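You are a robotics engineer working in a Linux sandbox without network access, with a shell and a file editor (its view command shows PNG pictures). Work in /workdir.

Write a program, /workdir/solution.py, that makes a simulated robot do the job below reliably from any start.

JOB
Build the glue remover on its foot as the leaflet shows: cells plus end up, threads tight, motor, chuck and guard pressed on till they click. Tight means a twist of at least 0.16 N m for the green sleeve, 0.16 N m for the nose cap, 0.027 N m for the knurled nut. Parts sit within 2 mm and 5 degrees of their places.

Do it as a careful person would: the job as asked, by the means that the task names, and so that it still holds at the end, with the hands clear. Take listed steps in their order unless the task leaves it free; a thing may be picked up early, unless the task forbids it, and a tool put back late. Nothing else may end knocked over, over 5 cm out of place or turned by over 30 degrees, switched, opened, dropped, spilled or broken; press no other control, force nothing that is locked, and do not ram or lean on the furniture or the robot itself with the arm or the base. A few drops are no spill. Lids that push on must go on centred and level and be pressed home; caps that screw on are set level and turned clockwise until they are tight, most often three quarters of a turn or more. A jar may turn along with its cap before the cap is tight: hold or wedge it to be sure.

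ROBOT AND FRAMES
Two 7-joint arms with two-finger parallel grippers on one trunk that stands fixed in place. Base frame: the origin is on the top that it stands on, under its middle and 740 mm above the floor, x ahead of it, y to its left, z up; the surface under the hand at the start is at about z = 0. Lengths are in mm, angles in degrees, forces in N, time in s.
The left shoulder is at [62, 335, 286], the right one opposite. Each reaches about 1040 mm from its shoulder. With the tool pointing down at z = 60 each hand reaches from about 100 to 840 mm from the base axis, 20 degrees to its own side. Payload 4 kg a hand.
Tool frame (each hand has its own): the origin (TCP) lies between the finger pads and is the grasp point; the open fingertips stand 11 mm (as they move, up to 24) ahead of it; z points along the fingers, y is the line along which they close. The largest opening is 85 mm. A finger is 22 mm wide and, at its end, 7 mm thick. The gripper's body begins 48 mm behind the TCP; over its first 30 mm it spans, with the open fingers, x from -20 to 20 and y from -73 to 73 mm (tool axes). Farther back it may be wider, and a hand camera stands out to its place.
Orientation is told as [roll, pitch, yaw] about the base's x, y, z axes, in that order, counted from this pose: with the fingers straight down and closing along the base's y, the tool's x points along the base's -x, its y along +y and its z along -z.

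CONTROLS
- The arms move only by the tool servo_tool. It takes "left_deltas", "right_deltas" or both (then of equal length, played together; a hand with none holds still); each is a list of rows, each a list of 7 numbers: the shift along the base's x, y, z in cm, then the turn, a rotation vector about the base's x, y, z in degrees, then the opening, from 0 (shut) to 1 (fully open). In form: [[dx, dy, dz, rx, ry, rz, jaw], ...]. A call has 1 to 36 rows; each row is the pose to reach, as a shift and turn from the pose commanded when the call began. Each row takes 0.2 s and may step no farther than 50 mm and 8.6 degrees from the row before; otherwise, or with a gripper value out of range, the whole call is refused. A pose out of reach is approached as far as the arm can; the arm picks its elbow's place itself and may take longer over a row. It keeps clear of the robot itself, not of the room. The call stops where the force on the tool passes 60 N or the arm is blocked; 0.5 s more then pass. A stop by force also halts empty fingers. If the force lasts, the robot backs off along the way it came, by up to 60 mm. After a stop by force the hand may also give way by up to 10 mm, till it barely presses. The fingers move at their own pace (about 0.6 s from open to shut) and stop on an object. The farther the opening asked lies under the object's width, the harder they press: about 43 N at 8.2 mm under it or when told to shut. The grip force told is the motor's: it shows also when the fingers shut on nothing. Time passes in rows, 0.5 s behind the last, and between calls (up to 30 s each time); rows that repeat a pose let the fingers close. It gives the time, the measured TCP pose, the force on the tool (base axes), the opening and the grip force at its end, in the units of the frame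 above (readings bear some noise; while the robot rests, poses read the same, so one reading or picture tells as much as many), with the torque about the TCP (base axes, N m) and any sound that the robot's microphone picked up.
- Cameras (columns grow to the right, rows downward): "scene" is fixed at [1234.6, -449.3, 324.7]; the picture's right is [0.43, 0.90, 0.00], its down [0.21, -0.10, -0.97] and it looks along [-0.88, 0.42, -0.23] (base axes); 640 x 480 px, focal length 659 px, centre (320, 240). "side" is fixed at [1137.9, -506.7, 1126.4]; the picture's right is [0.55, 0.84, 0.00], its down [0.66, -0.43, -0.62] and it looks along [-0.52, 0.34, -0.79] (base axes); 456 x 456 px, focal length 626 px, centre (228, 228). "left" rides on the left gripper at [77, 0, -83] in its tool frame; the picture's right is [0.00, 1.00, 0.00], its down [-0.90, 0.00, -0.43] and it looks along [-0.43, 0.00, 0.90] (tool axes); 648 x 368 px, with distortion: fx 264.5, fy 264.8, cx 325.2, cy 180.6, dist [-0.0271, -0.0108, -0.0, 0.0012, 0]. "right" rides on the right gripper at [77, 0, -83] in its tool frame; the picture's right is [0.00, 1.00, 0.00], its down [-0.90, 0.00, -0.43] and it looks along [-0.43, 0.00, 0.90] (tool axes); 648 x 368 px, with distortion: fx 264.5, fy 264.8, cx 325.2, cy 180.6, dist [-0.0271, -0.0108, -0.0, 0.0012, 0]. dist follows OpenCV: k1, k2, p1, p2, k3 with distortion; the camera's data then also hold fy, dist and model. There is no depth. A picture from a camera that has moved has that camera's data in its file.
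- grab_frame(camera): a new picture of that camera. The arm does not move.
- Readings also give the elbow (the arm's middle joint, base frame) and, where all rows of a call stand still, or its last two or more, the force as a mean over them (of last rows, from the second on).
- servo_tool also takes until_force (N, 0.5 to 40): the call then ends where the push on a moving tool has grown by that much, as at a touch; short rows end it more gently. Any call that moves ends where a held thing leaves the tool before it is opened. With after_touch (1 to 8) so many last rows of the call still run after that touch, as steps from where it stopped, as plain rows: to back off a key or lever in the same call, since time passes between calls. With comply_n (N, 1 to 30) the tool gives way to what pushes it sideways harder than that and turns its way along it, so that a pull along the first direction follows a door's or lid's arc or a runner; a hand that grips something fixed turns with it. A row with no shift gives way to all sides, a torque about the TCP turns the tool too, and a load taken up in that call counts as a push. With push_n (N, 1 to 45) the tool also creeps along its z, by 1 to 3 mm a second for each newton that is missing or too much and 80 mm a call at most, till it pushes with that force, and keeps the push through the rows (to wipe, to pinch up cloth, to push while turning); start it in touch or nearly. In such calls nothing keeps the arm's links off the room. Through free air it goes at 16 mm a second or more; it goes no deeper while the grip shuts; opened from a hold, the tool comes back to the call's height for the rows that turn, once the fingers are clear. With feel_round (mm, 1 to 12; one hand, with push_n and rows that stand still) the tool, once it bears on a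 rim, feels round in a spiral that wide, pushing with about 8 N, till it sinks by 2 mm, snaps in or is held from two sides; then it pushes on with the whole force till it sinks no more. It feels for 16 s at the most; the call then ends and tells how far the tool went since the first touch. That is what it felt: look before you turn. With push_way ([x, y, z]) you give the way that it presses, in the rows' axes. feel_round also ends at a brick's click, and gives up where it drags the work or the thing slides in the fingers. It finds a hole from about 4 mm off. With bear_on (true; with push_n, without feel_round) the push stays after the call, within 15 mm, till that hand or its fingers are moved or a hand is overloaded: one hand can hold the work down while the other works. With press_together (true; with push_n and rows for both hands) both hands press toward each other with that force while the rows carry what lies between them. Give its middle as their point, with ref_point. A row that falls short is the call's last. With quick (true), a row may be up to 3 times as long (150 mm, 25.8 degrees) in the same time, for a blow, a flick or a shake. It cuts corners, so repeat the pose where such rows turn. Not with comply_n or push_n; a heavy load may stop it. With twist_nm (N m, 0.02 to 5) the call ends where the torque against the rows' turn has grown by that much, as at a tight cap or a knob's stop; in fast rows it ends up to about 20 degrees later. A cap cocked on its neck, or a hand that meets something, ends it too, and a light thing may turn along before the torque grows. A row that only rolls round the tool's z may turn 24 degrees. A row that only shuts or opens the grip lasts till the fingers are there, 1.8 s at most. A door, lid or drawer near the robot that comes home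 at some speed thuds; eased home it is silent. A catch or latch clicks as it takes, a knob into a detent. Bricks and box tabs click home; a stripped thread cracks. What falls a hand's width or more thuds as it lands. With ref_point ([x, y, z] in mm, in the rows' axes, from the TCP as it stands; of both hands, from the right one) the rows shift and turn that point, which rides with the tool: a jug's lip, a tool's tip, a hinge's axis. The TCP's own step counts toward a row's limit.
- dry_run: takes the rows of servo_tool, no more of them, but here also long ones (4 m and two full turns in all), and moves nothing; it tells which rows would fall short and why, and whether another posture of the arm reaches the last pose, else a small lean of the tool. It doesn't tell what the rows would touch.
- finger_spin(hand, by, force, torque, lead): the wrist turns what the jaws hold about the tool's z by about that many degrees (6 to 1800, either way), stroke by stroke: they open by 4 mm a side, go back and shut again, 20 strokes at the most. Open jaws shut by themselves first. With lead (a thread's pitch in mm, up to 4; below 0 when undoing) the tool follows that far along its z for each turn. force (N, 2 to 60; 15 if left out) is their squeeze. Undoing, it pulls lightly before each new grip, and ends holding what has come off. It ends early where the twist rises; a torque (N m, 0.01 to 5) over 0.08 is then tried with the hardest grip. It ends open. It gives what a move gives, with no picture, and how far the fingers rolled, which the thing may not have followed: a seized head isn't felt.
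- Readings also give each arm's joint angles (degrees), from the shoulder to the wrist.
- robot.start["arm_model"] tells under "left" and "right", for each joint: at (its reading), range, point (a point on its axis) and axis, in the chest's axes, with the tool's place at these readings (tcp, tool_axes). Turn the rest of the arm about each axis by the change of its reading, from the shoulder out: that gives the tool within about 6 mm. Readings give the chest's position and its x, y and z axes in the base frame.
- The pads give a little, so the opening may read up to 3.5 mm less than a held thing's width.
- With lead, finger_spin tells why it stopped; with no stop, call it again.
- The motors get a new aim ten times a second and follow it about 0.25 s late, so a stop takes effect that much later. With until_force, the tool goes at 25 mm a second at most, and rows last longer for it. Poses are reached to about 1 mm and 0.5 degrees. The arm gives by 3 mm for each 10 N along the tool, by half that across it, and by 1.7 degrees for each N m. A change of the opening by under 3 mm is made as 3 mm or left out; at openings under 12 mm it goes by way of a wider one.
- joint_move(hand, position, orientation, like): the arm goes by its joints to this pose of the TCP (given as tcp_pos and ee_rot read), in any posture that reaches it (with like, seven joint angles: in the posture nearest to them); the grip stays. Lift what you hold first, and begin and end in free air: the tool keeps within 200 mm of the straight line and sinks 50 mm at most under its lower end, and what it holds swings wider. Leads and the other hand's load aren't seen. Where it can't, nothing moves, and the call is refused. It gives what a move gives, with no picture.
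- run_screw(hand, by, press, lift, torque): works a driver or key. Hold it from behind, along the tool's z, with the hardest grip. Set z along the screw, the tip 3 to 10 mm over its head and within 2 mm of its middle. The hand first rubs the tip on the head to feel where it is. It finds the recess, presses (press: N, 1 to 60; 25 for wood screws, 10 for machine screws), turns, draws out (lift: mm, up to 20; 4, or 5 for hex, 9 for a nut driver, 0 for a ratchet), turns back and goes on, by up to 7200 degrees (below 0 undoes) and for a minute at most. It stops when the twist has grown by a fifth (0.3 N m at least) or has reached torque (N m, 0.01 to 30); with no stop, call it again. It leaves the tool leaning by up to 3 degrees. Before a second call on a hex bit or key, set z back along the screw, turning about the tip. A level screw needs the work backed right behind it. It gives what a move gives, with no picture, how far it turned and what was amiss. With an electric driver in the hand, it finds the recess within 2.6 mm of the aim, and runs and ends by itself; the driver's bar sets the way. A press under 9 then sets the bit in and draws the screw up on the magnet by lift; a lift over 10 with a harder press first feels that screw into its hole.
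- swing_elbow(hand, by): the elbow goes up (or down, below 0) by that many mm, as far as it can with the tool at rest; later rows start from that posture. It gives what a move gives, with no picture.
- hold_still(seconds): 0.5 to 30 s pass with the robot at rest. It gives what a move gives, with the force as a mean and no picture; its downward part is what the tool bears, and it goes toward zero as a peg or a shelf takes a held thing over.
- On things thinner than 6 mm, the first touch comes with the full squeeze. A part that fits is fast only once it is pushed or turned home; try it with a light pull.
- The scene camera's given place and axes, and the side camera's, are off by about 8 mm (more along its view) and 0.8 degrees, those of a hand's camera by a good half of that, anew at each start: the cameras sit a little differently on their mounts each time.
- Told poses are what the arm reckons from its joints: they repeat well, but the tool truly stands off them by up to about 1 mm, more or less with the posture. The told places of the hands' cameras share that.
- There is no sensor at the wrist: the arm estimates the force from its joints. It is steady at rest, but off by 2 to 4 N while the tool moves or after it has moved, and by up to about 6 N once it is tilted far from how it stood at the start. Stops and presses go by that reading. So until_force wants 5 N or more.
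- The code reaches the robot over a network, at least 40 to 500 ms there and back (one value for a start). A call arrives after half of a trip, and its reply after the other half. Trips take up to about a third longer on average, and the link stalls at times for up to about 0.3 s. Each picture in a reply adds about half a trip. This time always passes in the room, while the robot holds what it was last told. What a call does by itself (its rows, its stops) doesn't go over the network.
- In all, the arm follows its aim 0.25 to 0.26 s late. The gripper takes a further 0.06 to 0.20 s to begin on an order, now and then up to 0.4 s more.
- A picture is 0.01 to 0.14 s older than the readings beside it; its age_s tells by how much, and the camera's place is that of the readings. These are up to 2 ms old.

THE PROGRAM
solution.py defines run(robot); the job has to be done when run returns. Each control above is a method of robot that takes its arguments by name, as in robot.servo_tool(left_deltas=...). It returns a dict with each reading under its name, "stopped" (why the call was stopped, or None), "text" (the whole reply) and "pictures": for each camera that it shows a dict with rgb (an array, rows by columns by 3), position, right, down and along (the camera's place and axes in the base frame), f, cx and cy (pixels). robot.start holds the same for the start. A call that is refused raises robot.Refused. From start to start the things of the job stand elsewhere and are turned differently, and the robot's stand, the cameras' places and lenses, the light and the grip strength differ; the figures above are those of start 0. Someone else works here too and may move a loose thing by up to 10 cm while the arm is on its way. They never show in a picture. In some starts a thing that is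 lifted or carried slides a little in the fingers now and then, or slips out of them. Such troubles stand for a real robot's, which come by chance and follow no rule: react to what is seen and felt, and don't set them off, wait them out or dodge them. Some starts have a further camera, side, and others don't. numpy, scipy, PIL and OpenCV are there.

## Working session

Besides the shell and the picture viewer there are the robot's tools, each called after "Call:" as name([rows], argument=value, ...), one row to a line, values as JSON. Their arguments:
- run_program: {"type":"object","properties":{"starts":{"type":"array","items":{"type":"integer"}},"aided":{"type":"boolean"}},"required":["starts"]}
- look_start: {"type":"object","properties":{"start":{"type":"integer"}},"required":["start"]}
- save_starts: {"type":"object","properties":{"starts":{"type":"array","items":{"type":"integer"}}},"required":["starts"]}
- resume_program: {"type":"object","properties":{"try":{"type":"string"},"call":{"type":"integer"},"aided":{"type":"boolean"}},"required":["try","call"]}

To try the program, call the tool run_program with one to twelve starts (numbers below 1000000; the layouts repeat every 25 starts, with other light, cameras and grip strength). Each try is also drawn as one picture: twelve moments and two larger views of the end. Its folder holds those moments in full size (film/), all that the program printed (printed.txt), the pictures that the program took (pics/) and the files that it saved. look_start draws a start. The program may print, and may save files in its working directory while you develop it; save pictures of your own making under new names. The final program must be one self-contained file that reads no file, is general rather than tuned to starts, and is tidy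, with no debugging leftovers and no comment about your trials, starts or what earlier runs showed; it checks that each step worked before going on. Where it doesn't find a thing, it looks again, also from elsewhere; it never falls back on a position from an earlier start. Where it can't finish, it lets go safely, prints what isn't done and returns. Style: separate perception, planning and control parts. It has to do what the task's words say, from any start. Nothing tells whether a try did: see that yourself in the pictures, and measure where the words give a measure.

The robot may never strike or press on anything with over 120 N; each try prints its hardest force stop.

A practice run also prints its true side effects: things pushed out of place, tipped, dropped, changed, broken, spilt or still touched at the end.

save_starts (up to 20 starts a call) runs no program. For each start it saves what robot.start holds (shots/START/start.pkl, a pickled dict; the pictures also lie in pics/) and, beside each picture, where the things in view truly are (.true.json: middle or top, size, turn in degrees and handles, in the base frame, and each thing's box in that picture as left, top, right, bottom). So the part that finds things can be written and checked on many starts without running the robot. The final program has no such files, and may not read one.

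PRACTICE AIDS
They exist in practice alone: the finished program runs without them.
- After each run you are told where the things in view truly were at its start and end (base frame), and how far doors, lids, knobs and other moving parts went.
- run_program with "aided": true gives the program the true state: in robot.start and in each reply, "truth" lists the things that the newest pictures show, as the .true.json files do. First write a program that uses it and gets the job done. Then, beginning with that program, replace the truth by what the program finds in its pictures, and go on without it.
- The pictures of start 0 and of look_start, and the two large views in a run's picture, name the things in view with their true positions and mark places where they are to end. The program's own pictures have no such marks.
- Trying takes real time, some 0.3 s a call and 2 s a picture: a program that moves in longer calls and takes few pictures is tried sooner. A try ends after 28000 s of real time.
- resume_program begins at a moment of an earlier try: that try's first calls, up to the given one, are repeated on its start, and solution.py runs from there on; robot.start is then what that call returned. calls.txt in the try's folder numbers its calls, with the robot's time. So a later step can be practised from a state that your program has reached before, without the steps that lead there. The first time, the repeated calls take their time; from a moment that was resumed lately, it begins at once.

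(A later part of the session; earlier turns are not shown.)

```bash
cd /workdir && cat src/85_handling.py
```

```text
# ======================================================================================
# Control: taking, placing and fastening parts
# ======================================================================================

class Fitter:
    """Handles one part at a time with the crew's working arm."""

    # How the aim at a seat changes from try to try: a keyed part is turned, any other is shifted.
    TWISTS = [upright((0, 0, 0), yaw) for yaw in (0, 0, 6, -6)]
    SHIFTS = [Pose(), Pose()] + [Pose(turn(Z * yaw) @ X * 1.5) for yaw in (0, 120, 240)]

    def __init__(self, crew):
        self.crew, self.scene = crew, crew.scene
        self.part = self.held = self.carry = self.origin = None
        self.clicked, self.turned = set(), dict.fromkeys(PARTS, 0.0)
        self.misses, self.slid = 0, np.zeros(3)

    @property
    def arm(self):
        return self.crew.arm

    @property
    def load(self):
        return np.r_[self.held(self.part.shape.middle), self.part.shape.reach]

    @property
    def leeway(self):
        """The room that the hand is to have at a part. It varies with the misses, so that they aren't repeated."""
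        return 0.6 + 1.5 * (self.misses % 3)

    def _grips(self, width):
        return max(width - 4.0, 1.0) < self.arm.width < width + 2.0

    def _approach(self, tool):
        """Move down to a pose in free air."""
        stopped = self.arm.move(tool, step=5, until_force=9)
        if stopped and norm(self.arm.pose.p - tool.p) > 3:
            raise Setback("the hand was stopped on its way down: %s" % stopped)

    def take(self, part, carry):
        """Pick a part up as planned, and learn how it sits in the fingers."""
        arm, scene = self.crew.use(carry.side), self.scene
        self.crew.go([carry.above])
        arm.grip(carry.opening[0])
        pose = scene.loose[part]
        others = scene.near(pose.p, part)
        self.misses += 1
        self._approach((pose @ carry.grasp).shifted(Z * 22))
        view, wobble = arm.look(), 1.0 * (part.stand is not None)
        freedom = [0.15 if part.slender else 1.0, 1.2, 0.2, wobble, 0, 1.0 * lies(pose)]
        pose = refine([view], part.shape, pose, freedom, level_axes(view.tool), others)
        if rating([view], part.shape, pose, others) < (0.05 if part.slender else 0.17):
            raise Setback("the %s is no longer where it was" % part.name)
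        tool = pose @ carry.grasp
        if carry.opening[0] < carry.width + 10:
            arm.move(tool.shifted(Z * 18))
            arm.align(np.zeros(3), tool.p)
            tool = arm.aim.shifted(Z * (tool.p - arm.pose.p)[2])
        if carry.by_touch:
            arm.move(tool.shifted(Z * 4), step=3, until_force=7)
            if not arm.sink(13, 0.8, 5) or arm.pose.p[2] > tool.p[2] + 3.5:
                raise Setback("the fingertips didn't come to rest beside the %s" % part.name)
            pose = pose.shifted(Z * (arm.pose.p[2] - fingertip(arm.width) + fingertip(carry.width) - tool.p[2]))
        elif arm.move(tool, step=3, until_force=7):
            if arm.pose.p[2] > tool.p[2] + 2.0:
                raise Setback("the fingers met something above the %s" % part.name)
            arm.move(arm.aim.shifted(Z * 0.7))
        width = arm.grip(0)
        if not self._grips(carry.width):
            arm.grip(carry.opening[0])
            if width < 1.0 and self.misses % 3 == 0:
                scene.rule_out(part, pose)
            raise Setback("the fingers shut to %.1f mm on the %s" % (width, part.name))
        self.part, self.carry, self.origin, self.misses = part, carry, pose, 0
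        self.held = fit_gripped(arm.look(), part, pose, others)
        scene.forget(part)
        scene.ruled_out.clear()
        arm.move(arm.aim.shifted(Z * 8), step=2)
        arm.move(arm.aim.shifted(Z * (arm.chain.pose(carry.above).p - arm.aim.p)[2]), step=12)
        self._check_hold()

    def _check_hold(self, view=None):
        """Make sure that the part is still in the fingers, and with a picture, where."""
        if self.arm.said("left the tool"):
            self.arm.grip(0)
        if not self._grips(self.carry.width):
            part, self.part = self.part, None
            self.scene.last_seen[part] = self.arm.pose(self.held(part.shape.middle))
            raise Setback("the %s slipped out of the fingers" % part.name)
        if view is not None:
            self.held = fit_held(view, self.part, self.held)

    def _let_go(self, opening):
        self.part = None
        self.arm.grip(opening)
        self.arm.move(self.arm.aim.shifted(Z * 30), step=6)

    def set_down(self, pose, over, opening):
        """Put the held part down at a pose, coming from the posture over."""
        arm, part = self.arm, self.part
        self.crew.go([over], self.load)
        self._check_hold(arm.look())
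        self._approach((pose @ self.held.inv()).shifted(Z * 5))
        arm.sink(13, 1.0, 5)
        self._check_hold()
        placed = pose.shifted((arm.pose(self.held.p) - pose.p) * [1, 1, 0])
        self._let_go(opening)
        self.scene.loose[part] = placed

    def insert(self):
        """Bring the held part to its seat, feel it in and let go."""
        arm, scene, part, carry, heights = self.arm, self.scene, self.part, self.carry, self.part.heights
        turned = upright((0, 0, 0), carry.goal.yaw - scene.seat(part, 0).yaw)
        top = scene.tower_top()
        self.crew.go([carry.over], self.load)
        arm.snapped = False
        for change in self.TWISTS if part.keyed else self.SHIFTS:
            self._check_hold()
            arm.move(scene.seat(part, top + 22) @ turned @ self.held.inv(), step=8, rest=1)
            view = arm.look()
            self._check_hold(view)
            error = scene.misplacement(view, others=[(part.shape, view.tool @ self.held)])
            seat = (scene.seat(part, heights.lodged) @ turned @ change).shifted(error)
            if self.crew.obstacles(arm).hand_gap([seat.shifted(Z * 2 - error) @ self.held.inv()],
                                                 hand_boxes(carry.width, carry.width)) <= 0:
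                raise Setback("the %s has slid too far in the fingers" % part.name)
            start = seat.shifted(Z * (top + (18 if part.slender else 4) - heights.lodged))
            self._approach(start @ self.held.inv())
            if part.guide:
                self._thread_over(scene.top_of(NAMED[part.guide]) + error, seat.p)
            if self._feel_in(seat):
                self._let_go(carry.opening[1])
                self._listen(part)
                scene.built[part] = scene.seat(part, heights.lodged) @ turned
                return
        raise Setback("the %s doesn't go in" % part.name)

    def _thread_over(self, tip, seat):
        """Lower the held part over the tip of its guide, which may lean, and then in line with its seat."""
        for target, depth in ((tip, 20), (seat, 16)):
            self.arm.align(self.held.p, target)
            if self.arm.sink(depth, 2.0, 6):
                break

    def _feel_in(self, seat):
        """Lower the held part along its seat's axis, past whatever it catches on. Tells whether it got in."""
        arm, part, heights = self.arm, self.part, self.part.heights

        def height():
            self._check_hold()
            return arm.pose(self.held.p)[2] - seat.p[2] + heights.lodged

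        def astray():
            return norm((arm.pose(self.held.p) - seat.p)[:2]) > 5.5

        if height() > heights.entry + 7:
            arm.align(self.held.p, seat.p)
            if arm.sink(height() - heights.entry - 3, 1.5 if part.slender else 4.0, 6) and part.slender:
                # The camera can't tell how far a rod has slid out of the fingers, but the early touch does.
                self.held = self.held @ Pose(Z * (heights.entry - 1 - height()))
                arm.move(arm.aim.shifted(Z * 4), step=2, rest=1)
        arm.align(self.held.p, seat.p)
        rest_force = arm.force[2]
        for _ in range(6):
            arm.sink(height() - heights.seat + 3, 1.0 if height() < heights.seat + 22 else 2.0, 6)
            touched = height()
            arm.push(rest_force + 8)
            if part.keyed and height() > max(heights.caught, touched - 1.5):
                about = arm.pose(self.held.p)
                arm.push(rest_force + 7, [arm.aim.turned(turn(Z * angle), about) for angle in (2, 4, 2, 0, -2, -4, -2, 0, 0)])
            if height() > max(heights.caught, touched - 1.5) and not astray():
                arm.push(rest_force + 9, feel_round=2.5)
            if heights.seat - 6 < height() < heights.caught and not astray():
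                return True
            if height() > touched - 1.5 or height() < heights.caught or astray():
                break
        arm.move(arm.aim.shifted(Z * (self.scene.tower_top() + 8 - height())), step=3)
        return False

    def slide_block(self, slide, grips):
        """Take the parts block by its sides and slide it. Tells whether an arm could get at it."""
        choice = plan_stand([tool for tool, _ in grips], 60, self.crew.workers(), 40)
        if choice is None:
            return False
        side, index, posture = choice
        arm, (tool, opening) = self.crew.use(side), grips[index]
        self.crew.go([posture])
        arm.grip(opening)
        self._approach(tool)
        if abs(arm.grip(0) - 2 * BLOCK.high[1]) < 4:
            arm.move(arm.aim.shifted(slide), step=2, until_force=12)
        moved = (arm.pose.p - tool.p) * [1, 1, 0]
        self.slid = self.slid + moved
        self.scene.move_block(self.scene.block.shifted(moved))
        arm.grip(opening)
        arm.move(arm.aim.shifted(Z * 40), step=8)
        return True

    def recover(self):
        """After a setback: put back what the hand holds, or else put it down where it is, and clear the hand."""
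        for put_away in (self._put_back, self._put_down):
            try:
                if self.part is not None:
                    self._check_hold()
                    put_away()
            except Setback as setback:
                print("While putting a part away:", setback)
        self.crew.rise()

    def _put_back(self):
        self.set_down(self.origin, self.carry.above, self.carry.opening[0])

    def _put_down(self):
        self.arm.sink(400, 5.0, 6)
        self.scene.last_seen[self.part] = self.arm.pose(self.held(self.part.shape.middle))
        self._let_go(self.carry.opening[0])

    def _stand_at(self, poses, opening, elbow_room):
        """Bring the hand down to just over one of these upright poses at the tower. Gives that pose."""
        scene = self.scene
        choice = plan_stand(poses, scene.tower_top() + 55 - poses[0].p[2], self.crew.workers(), elbow_room)
        if choice is None:
            raise Setback("no arm reaches the tower from above")
        side, index, posture = choice
        on_foot = scene.foot.inv() @ poses[index]
        arm = self.crew.use(side)
        self.crew.go([posture])
        arm.grip(opening)
        tool = (scene.foot @ on_foot).shifted(scene.misplacement(arm.look()))
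        self._approach(tool.shifted(Z * 5))
        arm.align(np.zeros(3), tool.p)
        return tool

    def _stand_over(self, part, tips, width, opening, elbow_room):
        """Bring the upright hand to a built part, the fingertips at a height on it. Gives the tool's pose there."""
        p = self.scene.built[part](Z * tips) + Z * fingertip(width)
        return self._stand_at([Pose(p, turn(Z * yaw) @ TOOL_DOWN) for yaw in range(0, 360, 30)], opening, elbow_room)

    def click(self, part):
        """Press on a built part with the fingertips, ever harder, until it snaps in. Gives the last force."""
        height, opening = part.fastening
        tool = self._stand_over(part, height, opening, opening, 40)
        arm, path = self.arm, []
        arm.snapped, rest_force = False, arm.force[2]
        if not arm.sink(12, 1.0, 5) and not arm.snapped:
            raise Setback("the fingertips didn't meet the %s" % part.name)
        while not arm.snapped and arm.force[2] - rest_force < 50 and len(path) < 24:
            path.append(arm.aim)
            if arm.play([arm.aim.shifted((tool.p - arm.pose.p) * [0.7, 0.7, 0] - Z * 2.0)] * 3):
                break
        pressed = arm.force[2] - rest_force
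        arm.play(path[::-2] + [tool.shifted(Z * lift) for lift in (4, 15, 30)])
        self._listen(part)
        return pressed

    def _listen(self, part):
        if self.arm.snapped and isinstance(part.fastening, Click):
            self.clicked.add(part)

    def screw(self, part):
        """Run a built part down its thread and tighten it. Tells whether the torque was reached."""
        thread = part.fastening
        tool = self._stand_over(part, thread.tips, 2 * part.radius, 2 * part.radius + 12, 90)
        arm, stops = self.arm, 0
        arm.sink(arm.pose.p[2] - tool.p[2], 2.0, 8)
        for _ in range(6):
            rolled, tight = arm.spin(540, thread)
            self.turned[part] += rolled
            stops = stops + 1 if tight else 0
            if stops == 2:
                break
        if stops == 2 and thread.play:
            self._straighten_stack(part)
        arm.move(arm.aim.shifted(Z * 30), step=6)
        return stops == 2

    def _straighten_stack(self, part):
        """Turn a tightened part back with the loose stack that went along, which gives way long before the thread."""
        arm, thread = self.arm, part.fastening
        arm.grip(2 * part.radius - 1.5)
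        arm.move(arm.aim.turned(turn(Z * thread.play)), turn_step=0.75, rest=2)
        arm.grip(2 * part.radius + 8)

    def unscrew(self, part):
        """Back a part off a thread on which it has jammed, and set it level on the thread's start."""
        thread = part.fastening
        tool = self._stand_over(part, thread.tips, 2 * part.radius, 2 * part.radius + 12, 90)
        arm = self.arm
        arm.sink(arm.pose.p[2] - tool.p[2], 2.0, 8)
        arm.spin(-min(self.turned[part] + 120, 1200), thread._replace(torque=3 * thread.torque))
        self.turned[part] = 0.0
        arm.grip(0)
        arm.push(arm.force[2] + 6)
        arm.grip(2 * part.radius + 12)
        arm.move(arm.aim.shifted(Z * 30), step=6)

    def square_up(self):
        """Centre the loose stack on the cells between the fingers, from two sides, and press it down."""
        scene, width = self.scene, 2 * NAMED["contact bridge"].radius
        p = scene.foot(Z * (max(51.0, scene.tower_top() - 62) + fingertip(width)))
        for yaws in ((0, 180), (90, 270)):
            tool = self._stand_at([Pose(p, turn(Z * (scene.foot.yaw + yaw)) @ TOOL_DOWN) for yaw in yaws], Arm.OPEN, 40)
            arm = self.arm
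            arm.move(tool, step=3, until_force=8)
            for opening in (64, 52, 0):
                arm.grip(opening)
            about = arm.aim.p
            arm.push(arm.force[2] + 7, [arm.aim.turned(turn(Z * angle), about) for angle in (0, 3, 0, -3, 0, 0, 0)])
            arm.grip(width + 14)
            arm.move(arm.aim.shifted(Z * 30), step=6)
```

```bash
cd /workdir && cat src/90_job.py exp/trace.py tools/b.sh
```

```text
# ======================================================================================
# The job
# ======================================================================================

class Job:
    """Builds the parts in their order, and checks each before going on."""

    SETBACKS_IN_A_ROW, SETBACKS_IN_ALL = 15, 60
    TOWER_ROOM = 92.0
    STACK = PARTS[2:6]

    def __init__(self, robot):
        self.robot, self.done, self.setbacks, self.in_doubt = robot, [], 0, False
        self.crew = Crew(robot)
        self.scene, self.fitter = self.crew.scene, Fitter(self.crew)

    def attempt(self, step):
        """Repeat a step until it passes without a setback."""
        allowed = min(self.setbacks + self.SETBACKS_IN_A_ROW, self.SETBACKS_IN_ALL)
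        while self.setbacks < allowed:
            try:
                return step()
            except (Setback, self.robot.Refused) as setback:
                print("Setback:", setback)
                self.setbacks, self.in_doubt = self.setbacks + (3 if isinstance(setback, Lost) else 1), True
                self.fitter.recover()
        raise Setback("too many setbacks")

    def work(self):
        self.attempt(self.crew.use)
        self.attempt(self.crew.survey)
        self.attempt(self.clear_round_foot)
        while len(self.done) < len(PARTS):
            self.attempt(self.build_next)

    def build_next(self):
        if self.in_doubt:
            self.review()
        part = PARTS[len(self.done)]
        if part not in self.scene.built:
            self.place(part)
            if not self.lodged(part):
                raise Setback("the %s doesn't sit right" % part.name)
        if isinstance(part.fastening, Click):
            self.click_home(part)
        elif isinstance(part.fastening, Thread):
            self.screw_tight(part)
        self.done.append(part)

    # ---- moving parts

    def clear_round_foot(self):
        """Move late parts away from the foot, where the growing tower would keep the hand from them."""
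        def crowds(part):
            return part in self.scene.loose and not part.stand \
                and norm((self.scene.loose[part](part.shape.middle) - self.scene.foot.p)[:2]) < self.TOWER_ROOM

        self.crew.trace_strays(PARTS)
        for part in PARTS[PARTS.index(NAMED["motor"]):]:
            if crowds(part) and self.crew.examine(part) and crowds(part):
                self.move_aside(part)

    def find(self, part):
        """Find a part. One that is nowhere to be seen may have rolled into the sleeve, which is then tipped out."""
        try:
            self.crew.find(part)
        except Lost:
            sleeve = NAMED["green sleeve"]
            if part.radius < sleeve.radius - 5 and self.crew.examine(sleeve):
                self.scene.last_seen[part] = self.scene.loose[sleeve](sleeve.shape.middle)
                self.move_aside(sleeve, on_end=True)
            raise

    def move_aside(self, part, on_end=False):
        carry = plan_set_down(self.scene, part, self.crew.workers(part), self.fitter.leeway, on_end)
        if carry is not None:
            self.fitter.take(part, carry)
            self.fitter.set_down(carry.goal, carry.over, carry.opening[1])
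        return carry is not None

    def place(self, part):
        """Bring a part to its seat, by way of handier spots if need be."""
        for detours in range(6):
            self.find(part)
            carry, to_seat = plan_toward_seat(self.scene, part, self.crew.workers(part), self.fitter.leeway,
                                              detours == 0 and not part.stand)
            if carry is None:
                self.make_room(part)
                continue
            self.fitter.take(part, carry)
            if to_seat:
                return self.fitter.insert()
            self.fitter.set_down(carry.goal, carry.over, carry.opening[1])
        raise Setback("the %s can't be brought to its seat" % part.name)

    def make_room(self, part):
        """Move the parts block or the nearest loose neighbour away from a part."""
        plan = self.scene.block and plan_block_slide(self.scene, part, self.crew.workers(part), self.fitter.slid)
        if plan and self.fitter.slide_block(*plan):
            return
        centre = self.scene.loose[part](part.shape.middle)
        gaps = {other: norm(pose(other.shape.points) - centre).min() - part.shape.reach
                for other, pose in self.scene.loose.items() if other is not part and not other.stand}
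        for other in sorted(gaps, key=gaps.get):
            if gaps[other] < 40 and self.crew.examine(other) and self.move_aside(other):
                return
        self.fitter.misses += 1
        if self.fitter.misses % 3 == 0 and part in self.scene.loose:
            self.scene.rule_out(part, self.scene.loose[part])
        raise Setback("there is no way to take hold of the %s" % part.name)

    # ---- checking and fastening

    def sits(self, part, height, margin):
        """Look whether a built part is level and centred, and at most a margin over this height."""
        if part not in self.scene.built or not self.crew.inspect(part):
            return False
        pose, seat = self.scene.built[part], self.scene.foot @ Pose([part.offset, 0, height])
        if pose.p[2] > seat.p[2] + margin or norm((pose.p - seat.p)[:2]) > (3.2 if part.slender else 2.4) \
                or slope_of(pose) > (2.4 if part.radius > 12 else 4.8):
            return False
        self.scene.built[part] = Pose([*pose.p[:2], seat.p[2]], pose.R)
        return True

    def lodged(self, part):
        heights = part.heights
        if part.fastening:
            return self.sits(part, heights.lodged, max(heights.caught + 0.7 - heights.lodged, 2.0))
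        return self.sits(part, heights.seat, 1.6 if part.flat else 3.0)

    def fixed(self, part):
        """Whether a part has clicked in or is on its thread, so that it must not be pulled at."""
        return part in self.fitter.clicked or self.fitter.turned[part] > 0

    def click_home(self, part):
        pressed = 0.0 if part in self.fitter.clicked else self.fitter.click(part)
        margin = 2.5 if part in self.fitter.clicked else 1.0 if pressed > 45 else 0.0
        if not self.sits(part, part.heights.seat, margin):
            raise Setback("the %s hasn't clicked home" % part.name)

    def screw_tight(self, part):
        tight = self.fitter.screw(part)
        run_down = self.fitter.turned[part] > 750
        if tight and self.sits(part, part.heights.seat, 2.6 if run_down else 1.3):
            return
        if tight and not run_down and part in self.scene.built:
            self.fitter.unscrew(part)
        raise Setback("the %s isn't screwed down tight" % part.name)

    def review(self):
        """After a setback: check the tower from the top down, and take off what doesn't sit right."""
        scene, part = self.scene, PARTS[len(self.done)]
        self.crew.trace_strays(PARTS[len(self.done) + 1:])
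        at_tower = part not in scene.loose and norm((scene.last_seen.get(part, np.zeros(3)) - scene.foot.p)[:2]) < 45
        if part in scene.built or at_tower or self.fixed(part):
            if self.verify(part):
                self.in_doubt = False
                return
        elif part in scene.loose and scene.on_tower(part, scene.loose[part]):
            self.take_off(part)
        while self.done and self.exposed(self.done[-1]) and not self.verify(self.done[-1]):
            pass
        self.in_doubt = False

    def exposed(self, part):
        """Whether a part on top of the tower could have been knocked off its seat."""
        return part.fastening is None or part in self.STACK

    def verify(self, part):
        """Whether the topmost part sits right, or can be made to. If not, it is taken off the tower."""
        scene = self.scene
        for squared in (False, True):
            scene.built.setdefault(part, scene.seat(part, part.heights.lodged))
            if self.lodged(part):
                return True
            if squared or part not in self.STACK or not (part in self.done or part in scene.built):
                break
            scene.built.setdefault(part, scene.seat(part, part.heights.lodged))
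            self.fitter.square_up()
        if self.fixed(part):
            raise Setback("the %s is fastened but out of line" % part.name)
        if part in self.done:
            self.done.remove(part)
        if part in scene.built:
            scene.loose[part] = scene.built.pop(part)
        self.take_off(part)
        return False

    def take_off(self, part):
        self.find(part)
        if self.scene.on_tower(part, self.scene.loose[part]) and not self.move_aside(part):
            raise Setback("the %s can't be taken off the tower" % part.name)

    def stand_clear(self):
        self.fitter.recover()
        self.crew.arm.grip(Arm.OPEN)
        self.crew.park(self.crew.arm)


def run(robot):
    job = None
    try:
        job = Job(robot)
        job.work()
    except (Setback, robot.Refused) as setback:
        print("Giving up:", setback)
    if job is not None:
        try:
            job.stand_clear()
        except (Setback, robot.Refused) as setback:
            print("The arm could not be parked:", setback)
    left = PARTS[len(job.done) if job else 0:]
    print("Not built: " + ", ".join(part.name for part in left) if left else "The glue remover is built.")
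import time as _time, pickle as _pickle, traceback as _tb, builtins as _b, base64 as _b64
RESUME = globals().get('RESUME')
_T = {'f': None, 'depth': 0, 'robot': None}
def _fmt(a):
    if isinstance(a, Part): return a.name
    if isinstance(a, Pose): return '%r/ax%s/y%.1f' % (a, np.round(a.axis, 3).tolist(), a.yaw)
    if isinstance(a, Carry): return 'Carry(%.2f %s w%.1f open%s grasp%s goal%s above%s over%s)' % (a.cost, a.side, a.width, np.round(a.opening,1).tolist(), _fmt(a.grasp), _fmt(a.goal), np.round(a.above).astype(int).tolist(), np.round(a.over).astype(int).tolist())
    if isinstance(a, (float, np.floating)): return '%.2f' % a
    if isinstance(a, np.ndarray): return str(np.round(a, 2).tolist()) if a.size < 9 else 'arr%s' % (a.shape,)
    if isinstance(a, tuple) and len(a) < 5 and not isinstance(a, Worker): return '(' + ', '.join(map(_fmt, a)) + ')'
    if isinstance(a, (list, tuple)): return '[%d]' % len(a)
    if isinstance(a, (str, int, bool, np.bool_, np.integer)) or a is None: return str(a)
    if isinstance(a, Arm): return a.side
    return ''
def _note(*a):
    r = _T['robot']
    _T['f'].write('%4d %6.0f %s%s\n' % (r._n, r._clock, '  ' * _T['depth'], ' '.join(map(str, a)))); _T['f'].flush()
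def print(*a):
    _note('PRINT', *a); _b.print('[%d]' % _T['robot']._n, *a)
def _trace(owner, name, enter=True, after=None):
    fn = owner[name] if isinstance(owner, dict) else getattr(owner, name)
    def w(*a, **k):
        head = '%s(%s)' % (name, ', '.join(filter(None, [_fmt(x) for x in a] + ['%s=%s' % (n, _fmt(x)) for n, x in k.items()])))
        if enter: _note('>', head)
        _T['depth'] += 1; t = _time.process_time()
        try: o = fn(*a, **k)
        finally: _T['depth'] -= 1
        t = _time.process_time() - t
        extra = after(a, o) if after else ''
        if not enter or o is not None or extra: _note('<' if enter else '=', name if enter else head, '->', _fmt(o), extra, '[%.1fs]' % t if t > 1.5 else '')
        return o
    if isinstance(owner, dict): owner[name] = w
    else: setattr(owner, name, w)
def _arm(a, o):
    m = a[0]; return 'tcp%r F%s w%.1f %s' % (m.pose, np.round(m.force, 1).tolist(), m.width, m.reply.get('heard') or '')
def _loose(a, o):
    s = a[0].scene; return '\n' + '\n'.join('              %s %s' % (p.name, _fmt(q)) for p, q in s.loose.items()) + '\n              block %s leaflet %s' % (_fmt(s.block), _fmt(s.leaflet))
for n in ('build_next', 'clear_round_foot', 'move_aside', 'place', 'make_room', 'stand_clear', 'review', 'verify', 'take_off', 'sits'): _trace(Job, n)
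for n in ('set_down', 'insert', '_feel_in', 'recover', '_stand_over', 'click', 'screw', 'unscrew', 'square_up', 'slide_block'): _trace(Fitter, n)
_trace(Fitter, 'take', after=lambda a, o: 'held ' + _fmt(a[0].held) + ' planned ' + _fmt(a[2].grasp.inv()))
_trace(Crew, 'calibrate', after=lambda a, o: 'mount %s %s foot %s' % (a[1].mount, _fmt(rotvec(a[1].mount.R)), _fmt(a[1].foot)))
_trace(Crew, 'survey', after=_loose)
_trace(Crew, 'examine', after=lambda a, o: _fmt(a[0].scene.loose.get(a[1])))
_trace(Crew, 'inspect', after=lambda a, o: _fmt(a[0].scene.foot.inv() @ a[0].scene.built[a[1]]) if o else '')
_trace(Crew, 'find')
for n in ('identify', 'misplacement', 'measure', 'rule_out'): _trace(Scene, n, False)
_trace(Scene, 'search', False, lambda a, o: _fmt(a[0].loose.get(a[1])))
for n in ('play', 'spin', 'joint_move'): _trace(Arm, n, False, _arm)
_trace(Arm, 'look', False)
for n in ('plan_toward_seat', 'plan_stand', 'fit_gripped', 'fit_held', 'fit_foot_freely'): _trace(globals(), n, False)
def _pack(x):
    if isinstance(x, Pose): return ('#pose', x.p.tolist(), x.R.tolist())
    if isinstance(x, Part): return ('#part', x.name)
    if isinstance(x, Shape): return ('#shape', next(k for k, v in globals().items() if v is x))
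    if isinstance(x, np.ndarray): return ('#arr', x.tolist(), str(x.dtype))
    if isinstance(x, dict): return ('#dict', [(_pack(k), _pack(v)) for k, v in x.items()])
    if isinstance(x, (list, tuple, set)): return ('#' + type(x).__name__, [_pack(v) for v in x])
    return x.item() if isinstance(x, np.generic) else x
def _unpack(x):
    if not isinstance(x, tuple): return x
    k = x[0]
    if k == '#pose': return Pose(x[1], x[2])
    if k == '#part': return NAMED[x[1]]
    if k == '#shape': return globals()[x[1]]
    if k == '#arr': return np.array(x[1], x[2])
    if k == '#dict': return {_unpack(a): _unpack(b) for a, b in x[1]}
    return {'#list': list, '#tuple': tuple, '#set': set}[k](_unpack(v) for v in x[1])
def _state(job):
    c = job.crew
    return _pack({'scene': vars(job.scene), 'done': job.done, 'more': (job.in_doubt, job.fitter.clicked, job.fitter.turned), 'main': c.main.side, 'arm': c.arm.side,
                  'arms': {s: {k: v for k, v in vars(a).items() if k not in ('robot', 'chain', 'reply')} for s, a in c.arms.items()},
                  'parking': {a.side: q for a, q in c.parking.items()},
                  'start': {k: _T['robot'].start[k] for k in ('arm_model', 'chest position', 'chest axes')}})
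def _restore(robot, state):
    s = _unpack(state); job = Job.__new__(Job); c = Crew.__new__(Crew); c.scene = Scene.__new__(Scene); vars(c.scene).update(s['scene'])
    if robot is not None and hasattr(robot, '_r'): robot.start = {**robot.start, **s['start']}
    c.arms = {}
    for side, v in s['arms'].items():
        a = c.arms[side] = Arm.__new__(Arm); vars(a).update({'failed_checks': 0, **v}); a.robot = robot; a.chain = Chain(s['start'], side)
    c.parking = {c.arms[k]: q for k, q in s['parking'].items()}; c.main, c.arm = c.arms[s['main']], c.arms[s['arm']]
    job.robot, job.done, job.crew, job.scene, job.fitter = robot, s['done'], c, c.scene, Fitter(c)
    job.setbacks = 0; job.in_doubt, job.fitter.clicked, job.fitter.turned = s.get('more', (False, set(), job.fitter.turned))
    return job
_build_next = Job.build_next
def _saving(job):
    with open('states.pkl', 'ab') as f: _pickle.dump((_T['robot']._n, len(job.done), _state(job)), f)
    _note('=====', PARTS[len(job.done)].name)
    return _build_next(job)
Job.build_next = _saving
_run = run
def run(robot):
    global Job, RESUME
    if 'RESUMES' in globals():
        RESUME = min(RESUMES, key=lambda r: sum(norm(a['pose'].p - robot.start[h + '_tcp_pos']) for h, a in _unpack(r[1])['arms'].items()))
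    robot = _T['robot'] = Logged(robot); _T['f'] = open('trace.txt', 'w')
    if RESUME:
        robot._n = RESUME[0]; job = _restore(robot, RESUME[1]); cls = Job
        with open('states.pkl', 'ab') as f: _pickle.dump((robot._n, len(job.done), RESUME[1]), f)
        def work():
            while len(job.done) < RESUME[2]: job.attempt(job.build_next)
        job.work = (lambda: experiment(job)) if 'experiment' in globals() else work; Job = lambda robot: job
    try: _run(robot)
    except Exception:
        _note(_tb.format_exc()); _b.print(_tb.format_exc()[-900:])
    _b.print('clock %.0f calls %d cpu %.0f' % (robot._clock, robot._n, _time.process_time()))
#!/bin/sh
# dev build; with args RUN PARTINDEX [UNTIL] [NTH]: embeds the state saved there and prints the call to resume from
cd /workdir
if [ -n "$1" ]; then python3 - "$@" <<'PY'
import sys,pickle;sys.path.insert(0,'tools')
from rl import rundir
d=rundir(sys.argv[1]);f=open(d+'/states.pkl','rb');S=[]
while True:
    try:S.append(pickle.load(f))
    except EOFError:break
n,k,s=[e for e in S if e[1]==int(sys.argv[2])][int(sys.argv[4]) if len(sys.argv)>4 else 0]
open('/tmp/resume.py','w').write('RESUME=%r\n'%((n,s,int(sys.argv[3]) if len(sys.argv)>3 else 12),));print(d,'call',n)
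PY
python3 tools/build.py /tmp/resume.py exp/log.py exp/trace.py $EXP
else python3 tools/build.py exp/log.py exp/trace.py $EXP; fi
```

```bash
cd /workdir && cat src/40_scene.py; sed -n 1,110p src/30_vision.py
```

```text
# ======================================================================================
# Perception: what is known of the table
# ======================================================================================

class Scene:
    """Where the things are, as far as the pictures have shown. Parts are loose on the table, or built
    on the foot; a part that is neither is in the hand or has to be searched for."""

    FAINT, LIKELY, SURE, PLAIN = 0.08, 0.2, 0.33, 0.55

    def __init__(self, views, foot, shoulders):
        self.foot = facing_mat(views, foot)
        self.leaflet = max((search_leaflet([view], self.foot) for view in views), key=lambda fit: fit[0])[1]
        self.posts = [(POST, Pose([*p[:2], 0])) for p in [*shoulders, np.zeros(3)]]
        self.block, self.loose, self.built, self.last_seen, self.ruled_out = None, {}, {}, {}, []

    def pose_of(self, part):
        return self.built.get(part) or self.loose.get(part)

    def forget(self, part):
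        if self.pose_of(part) is not None:
            self.last_seen[part] = self.pose_of(part).p
        self.built.pop(part, None)
        self.loose.pop(part, None)

    def things(self, but=None):
        """All that stands on the table, as (shape, pose)."""
        return [(FOOT, self.foot), (LEAFLET, self.leaflet), (LEAFLET_STAND, self.leaflet)] \
            + [(BLOCK, self.block), (PEDESTAL, self.block)] * (self.block is not None) \
            + [(part.shape, pose) for part, pose in {**self.loose, **self.built}.items() if part is not but]

    def near(self, point, but=None):
        """The things that might hide something at this point."""
        return [(shape, pose) for shape, pose in self.things(but)
                if shape not in (LEAFLET, LEAFLET_STAND) and norm((pose(shape.middle) - point)[:2]) < shape.reach + 70]

    def walls(self):
        """The walls, as (normal, offset): the room is where normal @ point < offset."""
        behind, left = self.foot.R[:, 1], -self.foot.R[:, 0]
        return [(behind, behind @ self.foot.p + TABLE_HIGH[1]), (left, left @ self.foot.p - TABLE_LOW[0])]

    def ground(self, points):
        """These points, moved to the top of whatever is under them."""
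        points = np.array(points, float)
        points[..., 2] = MAT_TOP
        for shape, pose, top in ((FOOT, self.foot, PLATE_TOP), (BLOCK, self.block, BLOCK_TOP)):
            if pose is not None:
                points[..., 2] += top * (np.abs(pose.local(points)[..., :2]) < shape.high[:2]).all(-1)
        return points

    def underfoot(self, part, pose):
        """The free height under a part, or a slender part's upper end, if it doesn't rest on the top below it."""
        gap = pose.p[2] - part.lift(slope_of(pose)) - self.ground(pose(part.shape.middle * (1 + part.slender)))[2]
        return gap if gap > 3 else 0.0

    # ---- loose things

    def grid_round(self, point, reach):
        middle = self.foot.local(point)[:2].clip(TABLE_LOW + 40, TABLE_HIGH - 40)
        return plan_grid(self.foot, np.maximum(middle - reach, TABLE_LOW + 5), np.minimum(middle + reach, TABLE_HIGH - 15))

    def update(self, views, grid):
        """Forget the parts that these views show to be gone, and search a grid for the missing ones.
        Gives the ratings of the searches."""
        self.follow_block(views, grid)
        ratings = {}
        for part in sorted(PARTS, key=lambda part: -part.shape.areas.sum()):
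            if part in self.loose and self._gone(views, part):
                self.forget(part)
            if self.pose_of(part) is None:
                ratings[part] = self.search(part, views, grid)
        return ratings

    def _gone(self, views, part):
        shape, pose = part.shape, self.loose[part]
        others = self.near(pose.p, part)
        views = [view for view in best_views(views, shape, pose, others) if view.scale(pose.p) * part.radius > 4]
        return bool(views) and colour_score(views, shape, pose, others) < 0.15 \
            and bare_share(views, pose(shape.points), others) > 0.5

    def follow_block(self, views, grid):
        """Fit the parts block anew, and search for it if it is unknown or has moved."""
        before, fits = self.block, [(self.SURE, None)]
        if before is not None:
            if not best_views(views, BLOCK, before):
                return
            fits.append(settle(views, BLOCK, before, [1.5, 2, 0, 0, 0, 0.7]))
            grid = self.grid_round(before.p, 230)
        if fits[-1][0] < 0.68:
            masks = [view.uncovered(self.things()[:3] + self.posts) for view in views]
            evidence = plan_evidence(views, masks, ("block", "pine"), grid + Z * BLOCK_TOP)
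            for (p, yaw), slide in itertools.product(patches([(evidence, BLOCK.points)], grid, np.arange(0, 180, 4), 2),
                                                     range(-36, 37, 9)):
                guess = upright(p * [1, 1, 0] + Z * MAT_TOP, yaw) @ Pose(X * slide)
                score, pose = settle(views, BLOCK, guess, [8, 8, 0, 0, 0, 4])
                fits.append((score - 0.05, pose))
        pose = max(fits, key=lambda fit: fit[0])[1]
        if pose is not None:
            self.move_block(pose if before is None else upright(pose.p, before.yaw + wrap(pose.yaw - before.yaw, 180)))

    def move_block(self, pose):
        before, self.block = self.block, pose
        for part, place in self.loose.items():
            if self.on_stand(part, place, before) and before.gap(pose)[0] > 4:
                self.loose[part] = pose @ before.inv() @ place

    def search(self, part, views, grid, hint=None, least=LIKELY):
        """Take the likeliest place of a loose part in these views, if there is one. Gives its rating."""
        span = min(6 if part.slender else 12, part.shape.reach / 2)
        stands = [self.block @ upright((0, 0, 0), yaw) @ Pose(part.stand) for yaw in (0, 180)] \
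            if part.stand and self.block else []
        score, pose = self._best(part, [fit_resting(views, part, stand, self.near(stand.p, part), 4, 1.0)
                                        for stand in stands])
        if score > (self.FAINT if part.slender else self.LIKELY):
            score += self.SURE
            if part.flat and self.block.local(pose.p)[0] > 0:
                self.block = self.block.turned(turn(Z * 180))
        else:
            guesses = [hint] * (hint is not None) + list(self._guesses(part, views, grid))
            score, pose = self._best(part, [self._fit_loose(part, views, guess, span) for guess in guesses])
        if score > least:
            self.loose[part] = pose
        return score

    def _guesses(self, part, views, grid):
        """Poses at which the pictures suggest a part."""
        masks = [view.uncovered([thing for thing in self.things(part) if thing[1] is not self.block] + self.posts)
                 for view in views]
        for slope in [UP, SIDE][part.slender:1 + (SIDE in part.rests)]:
            rest, yaws = part.resting(slope), range(0, 180, 5) if part.slender else range(0, 360, 15) if slope else [0]
            evidence = plan_evidence(views, masks, part.colours, self.ground(grid) + Z * rest(Z * part.centre)[2])
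            count = 5 if part.slender else 1 if slope and part.flat else 3
            for p, yaw in patches([(evidence, rest(part.shape.points))], grid, yaws, count):
                yield part.resting(slope, self.ground(p), yaw)
        if part.radius < 15 and not part.slender and norm(grid - self.foot.p).min() < 40:
            tower = self.tower()
            for x, y in itertools.product((-38, 0, 38), (-20, 20)):
                pose = part.resting(UP, self.foot([x, y, PLATE_TOP]))
                yield seek(best_views(views, part.shape, pose, tower), part.shape, pose, 19, (0,), tower, self.foot.R, 27)

    def _fit_loose(self, part, views, guess, span):
        others = self.near(guess.p, part)
        score, pose = fit_resting(views, part, guess, others, span)
        grounded = self._grounded(part, pose)
        if norm(grounded(part.shape.middle) - pose(part.shape.middle)) > 2:
            return fit_resting(views, part, grounded, others, span)
        return score, pose

    def _grounded(self, part, pose):
        """The nearest pose at which a part rests on the top under it."""
        return part.resting(part.rest_of(pose), self.ground(pose(part.shape.middle)), heading(pose.axis))

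    def _best(self, part, fits):
        """The best of these fits that is possible."""
        return max((fit for fit in fits if fit[0] > 0 and self._possible(part, fit[1])), key=lambda fit: fit[0],
                   default=(0.0, None))

    def _possible(self, part, pose):
        """Whether a pose is neither ruled out nor inside another thing. Hollow parts may sit round built ones."""
        centre = pose(part.shape.middle)
        core = centre + (pose(part.shape.points[::7]) - centre) * 0.4

        def within(shape, place):
            return (np.abs(place.local(core) - shape.middle) < 0.7 * (shape.high - shape.middle)).all(1).mean() > 0.5

        def cuts(shape, place):
            return shape.contains(place.local(pose(part.flesh))).mean() > (0.04 if shape is part.shape else 0.35)

        held_up = lies(pose) or not part.slender or self.on_stand(part, pose, self.block) or self.on_tower(part, pose)
        return held_up and (norm((centre - self.foot.p)[:2]) > 23 or centre[2] > 33) \
            and not any(other is part and norm(centre - place) < 10 for other, place in self.ruled_out) \
            and not any(within(other.shape, place) for other, place in self.loose.items() if other is not part) \
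            and not any(cuts(other.shape, place) for other, place in self.built.items() if other is not part)

    def rule_out(self, part, pose):
        self.ruled_out.append((part, pose(part.shape.middle)))
        self.forget(part)

    def identify(self, part, views, rough):
        """Tell from close views how a part rests or leans near a rough pose. Gives the rating, the pose
        and its lead over the best fit that points another way."""
        middle, others = rough(part.shape.middle), self.near(rough.p, part)

        def fits_from(guess):
            score, pose = fit_leaning(views, part, guess, others)
            grounded = self._grounded(part, pose)
            close = norm(grounded(part.shape.middle) - pose(part.shape.middle)) < 4 and grounded.axis @ pose.axis > 0.95
            return [(score - 0.06, pose)] * bool(part.leans(pose) or self.underfoot(part, pose)) \
                + [fit_resting(views, part, grounded, others) for _ in range(int(close))]

        if self.on_stand(part, rough, self.block):
            fits = [fit_resting(views, part, rough, others, 4, 1.0)]
            if part.slender and fits[0][0] > self.FAINT:
                return fits[0][0] + self.SURE, fits[0][1], 1.0
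        else:
            options = [self._grounded(part, rough)] + [part.resting(rest, self.ground(middle)) for rest in (UP, DOWN)
                                                       if rest in part.rests and rest != part.rest_of(rough)]
            fits = [fit_resting(views, part, option, others, 4) for option in options] + fits_from(rough)
        if self._best(part, fits)[0] < self.PLAIN:
            for guess in seek_freely(best_views(views, part.shape, rough, others), part.shape, middle + 4 * Z,
                                     20 if self.on_tower(part, rough) else min(6 + part.shape.reach / 2, 18), others):
                fits += fits_from(guess)
        if self._best(part, fits)[0] == 0:
            return 0.0, None, 0.0
        fits += fits_from(part.reversed(self._best(part, fits)[1]))
        score, pose = self._best(part, fits)
        if part.shape is CELL:
            lead = plus_end_lead(views, pose, others)
            return score, pose if lead > 0 else part.reversed(pose), abs(lead) / 4
        if part.slender:
            ends = pose(np.outer([0, part.height], Z))
            freedom = 2 * ends[:, 2] - self.ground(ends)[:, 2]
            return score, pose if freedom[1] >= freedom[0] else part.reversed(pose), 1.0
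        rivals = [other for other, place in fits if place.axis @ pose.axis < 0.5]
        return score, pose, score - max(rivals, default=0.0)

    @staticmethod
    def on_stand(part, pose, block):
        return bool(part.stand) and block is not None and slope_of(pose) < 5 \
            and norm(np.abs(block.local(pose.p)) - np.abs(part.stand)) < 9

    def sharpen_round(self, part, views):
        """Fit the close neighbours of a part anew."""
        centre = self.loose[part](part.shape.middle)
        for other, pose in list(self.loose.items()):
            if other is not part and not other.stand \
                    and norm(pose(other.shape.middle) - centre) < part.shape.reach + other.shape.reach + 30:
                score, pose = fit_resting(views, other, pose, self.near(pose.p, other), 4)
                if score > self.SURE:
                    self.loose[other] = pose

    # ---- the foot and what is built on it

    def rebase(self, foot):
        """Take over another reckoning of the foot's place."""
        change = foot @ self.foot.inv()
        self.foot, self.built = foot, {part: change @ pose for part, pose in self.built.items()}

    def on_tower(self, part, pose):
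        return norm((pose(part.shape.middle) - self.foot.p)[:2]) < 30 and self.underfoot(part, pose) > 0

    def tower(self, but=None):
        return [(FOOT, self.foot)] + [(part.shape, pose) for part, pose in self.built.items() if part is not but]

    def tower_top(self, but=None):
        return max(self.foot.local(pose(shape.points))[:, 2].max() for shape, pose in self.tower(but))

    def top_of(self, part):
        return self.built[part](Z * part.shape.high[2])

    def seat(self, part, height):
        """The pose of a part in line with its seat, with its bottom at this height over the foot's base."""
        host = NAMED.get(part.host)
        if host not in self.built:
            return self.foot @ Pose([part.offset, 0, height])
        return upright([*self.top_of(host)[:2], self.foot.p[2] + height], (self.built[host] if part.keyed else self.foot).yaw)

    def misplacement(self, view, but=None, others=()):
        """How far the tower seems to stand off its known place in this view, which is the arm's error."""
        return refine([view], Group(self.tower(but)), Pose(), [0.8, 0.8, 0.5, 0, 0, 0], others=others,
                      reaches=(3, 2, 1.5, 1.5)).p

    def measure(self, part, views, heights):
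        """Fit a part on the tower, trying these heights of its bottom. Gives its rating and pose."""
        others, fits = self.tower(part), []
        for height in heights:
            pose = refine(views, part.shape, self.seat(part, height), [0.8, 0.8, 2, 3, 3, 3 * part.keyed], others=others)
            fits.append((rating(views, part.shape, pose, others), pose))
        return max(fits, key=lambda fit: fit[0])
# ======================================================================================
# Perception: pictures, and fitting shapes to them
# ======================================================================================

def fingertip(width):
    """How far the fingertips stand ahead of the TCP at this opening."""
    return 24.3 - 57.3 + np.sqrt(57.3 ** 2 - (width / 2 - 5) ** 2)


def finger_boxes(width):
    """Lower and upper corners of boxes round the hand's +y half, in the tool frame."""
    tip, inner = fingertip(width), width / 2
    return np.array([[[-11.8, inner - 0.6, tip - 40], [11.8, inner + 14.5, tip + 1]],
                     [[-20, inner - 5, tip - 62], [20, inner + 34, tip - 35]],
                     [[-24, -1, -110], [24, 76, -44]]])


def tints_of(rgb):
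    """log(R/G), log(B/G) and the log of the brightness of each pixel."""
    level = np.log(cv2.GaussianBlur(np.asarray(rgb, np.float32)[..., :3], (0, 0), 0.6) + 4)
    return np.dstack([level[..., 0] - level[..., 1], level[..., 2] - level[..., 1], level.mean(2)])


def mat_tint(rgb):
    """The mat's tint, which tells the camera's colour cast and gain: the bluest that is common in a picture."""
    pixels, peaks = tints_of(rgb)[::3, ::3].reshape(-1, 3), []
    for seed in itertools.product((-0.36, -0.21, -0.06), (0.05, 0.2, 0.35)):
        tint = np.array([*seed, 4.65], np.float32)
        for radius in (0.1, 0.08, 0.06, 0.05, 0.05, 0.05):
            near = (norm(pixels[:, :2] - tint[:2]) < radius) & (pixels[:, 2] > 3.5)
            if near.sum() > 100:
                tint = np.median(pixels[near], 0)
        peaks.append((min(near.mean(), 0.03), tint[1] - tint[0], tint))
    return max(peaks, key=lambda peak: peak[:2])[2]


class View:
    """A picture with its camera. For a hand camera, tool and width tell where the fingers are."""

    def __init__(self, picture, mount=None, tool=None, width=None, mat=None):
        axes = np.array([picture["right"], picture["down"], picture["along"]], float).T
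        self.told = Pose(picture["position"], Rotation.from_matrix(axes).as_matrix())
        self.camera = self.told if mount is None else self.told @ mount
        self.focal = np.array([picture["f"], picture.get("fy", picture["f"])], float)
        self.centre = np.array([picture["cx"], picture["cy"]], float)
        self.lens = np.array(picture.get("dist", np.zeros(5)), float)
        self.rgb = np.asarray(picture["rgb"])[..., :3].astype(np.float32)
        self.size = np.array(self.rgb.shape[1::-1])
        self.tool, self.width = tool, width
        self.mat = mat_tint(self.rgb) if mat is None else mat
        self.level = np.log(self.rgb + 10)
        self._slopes, self._densities, self._streaks = {}, {}, None

    def _distort(self, xy):
        k1, k2, p1, p2, k3 = self.lens[:5]
        x, y = xy[..., 0], xy[..., 1]
        r2 = np.minimum(x * x + y * y, 3.0)
        gain = 1 + r2 * (k1 + r2 * (k2 + r2 * k3))
        return np.stack([x * gain + 2 * p1 * x * y + p2 * (r2 + 2 * x * x),
                         y * gain + p1 * (r2 + 2 * y * y) + 2 * p2 * x * y], -1)

    def project(self, points, camera=None):
        local = (camera or self.camera).local(points)
        return self._distort(local[..., :2] / np.maximum(local[..., 2:], 1.0)) * self.focal + self.centre

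    def rays(self, pixels):
        seen = (np.asarray(pixels, float) - self.centre) / self.focal
        xy = seen.copy()
        for _ in range(8):
            xy += seen - self._distort(xy)
        return unit(np.concatenate([xy, np.ones_like(xy[..., :1])], -1) @ self.camera.R.T)

    def at_height(self, pixels, z):
        rays = self.rays(pixels)
        return self.camera.p + rays * ((z - self.camera.p[2]) / np.minimum(rays[..., 2:], -1e-3))

    def jacobian(self, points):
        """Pixels per mm of shift, for each point: (n, 2, 3)."""
        here = self.project(points)
        return np.stack([self.project(points + 0.1 * e) - here for e in np.eye(3)], -1) / 0.1

    def scale(self, point):
        """Pixels per mm at a point."""
        return self.focal[0] / np.maximum(self.camera.local(point)[..., 2], 1.0)

    def sees(self, points, border=4):
        """Which points lie in the picture and aren't behind the hand."""
        pixels = self.project(points)
        seen = ((pixels > border) & (pixels < self.size - 1 - border)).all(-1) & (self.camera.local(points)[:, 2] > 20)
        if self.tool is not None:
            eye = self.tool.local(self.camera.p)
            for mirror in ([1, 1, 1], [1, -1, 1]):
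                ray = (self.tool.local(points) - eye) * mirror
                ray[np.abs(ray) < 1e-6] = 1e-6
                cuts = (finger_boxes(self.width)[:, :, None] - eye * mirror) / ray
                enter, leave = cuts.min(1).max(-1), cuts.max(1).min(-1)
                seen &= ~((enter < leave) & (enter < 1) & (leave > 0)).any(0)
        return seen

    def uncovered(self, things):
        """A mask of the pixels that show neither the hand nor these things."""
        grid = np.dstack(np.meshgrid(*(np.arange(1.5, n, 4) for n in self.size)))
        mask = self.sees(self.camera.p + 300 * self.rays(grid.reshape(-1, 2)), 0).reshape(grid.shape[:2])
        mask = cv2.resize(mask.astype(np.uint8), tuple(self.size), interpolation=cv2.INTER_NEAREST)
        for shape, pose in things:
            local = self.camera.local(pose(shape.points))
            ahead = local[:, 2] > 0.4 * norm(local)
            if ahead.sum() > 2:
                hull = cv2.convexHull(np.round(self.project(pose(shape.points[ahead]))).astype(np.int32))
                cv2.fillConvexPoly(mask, hull, 0)
```

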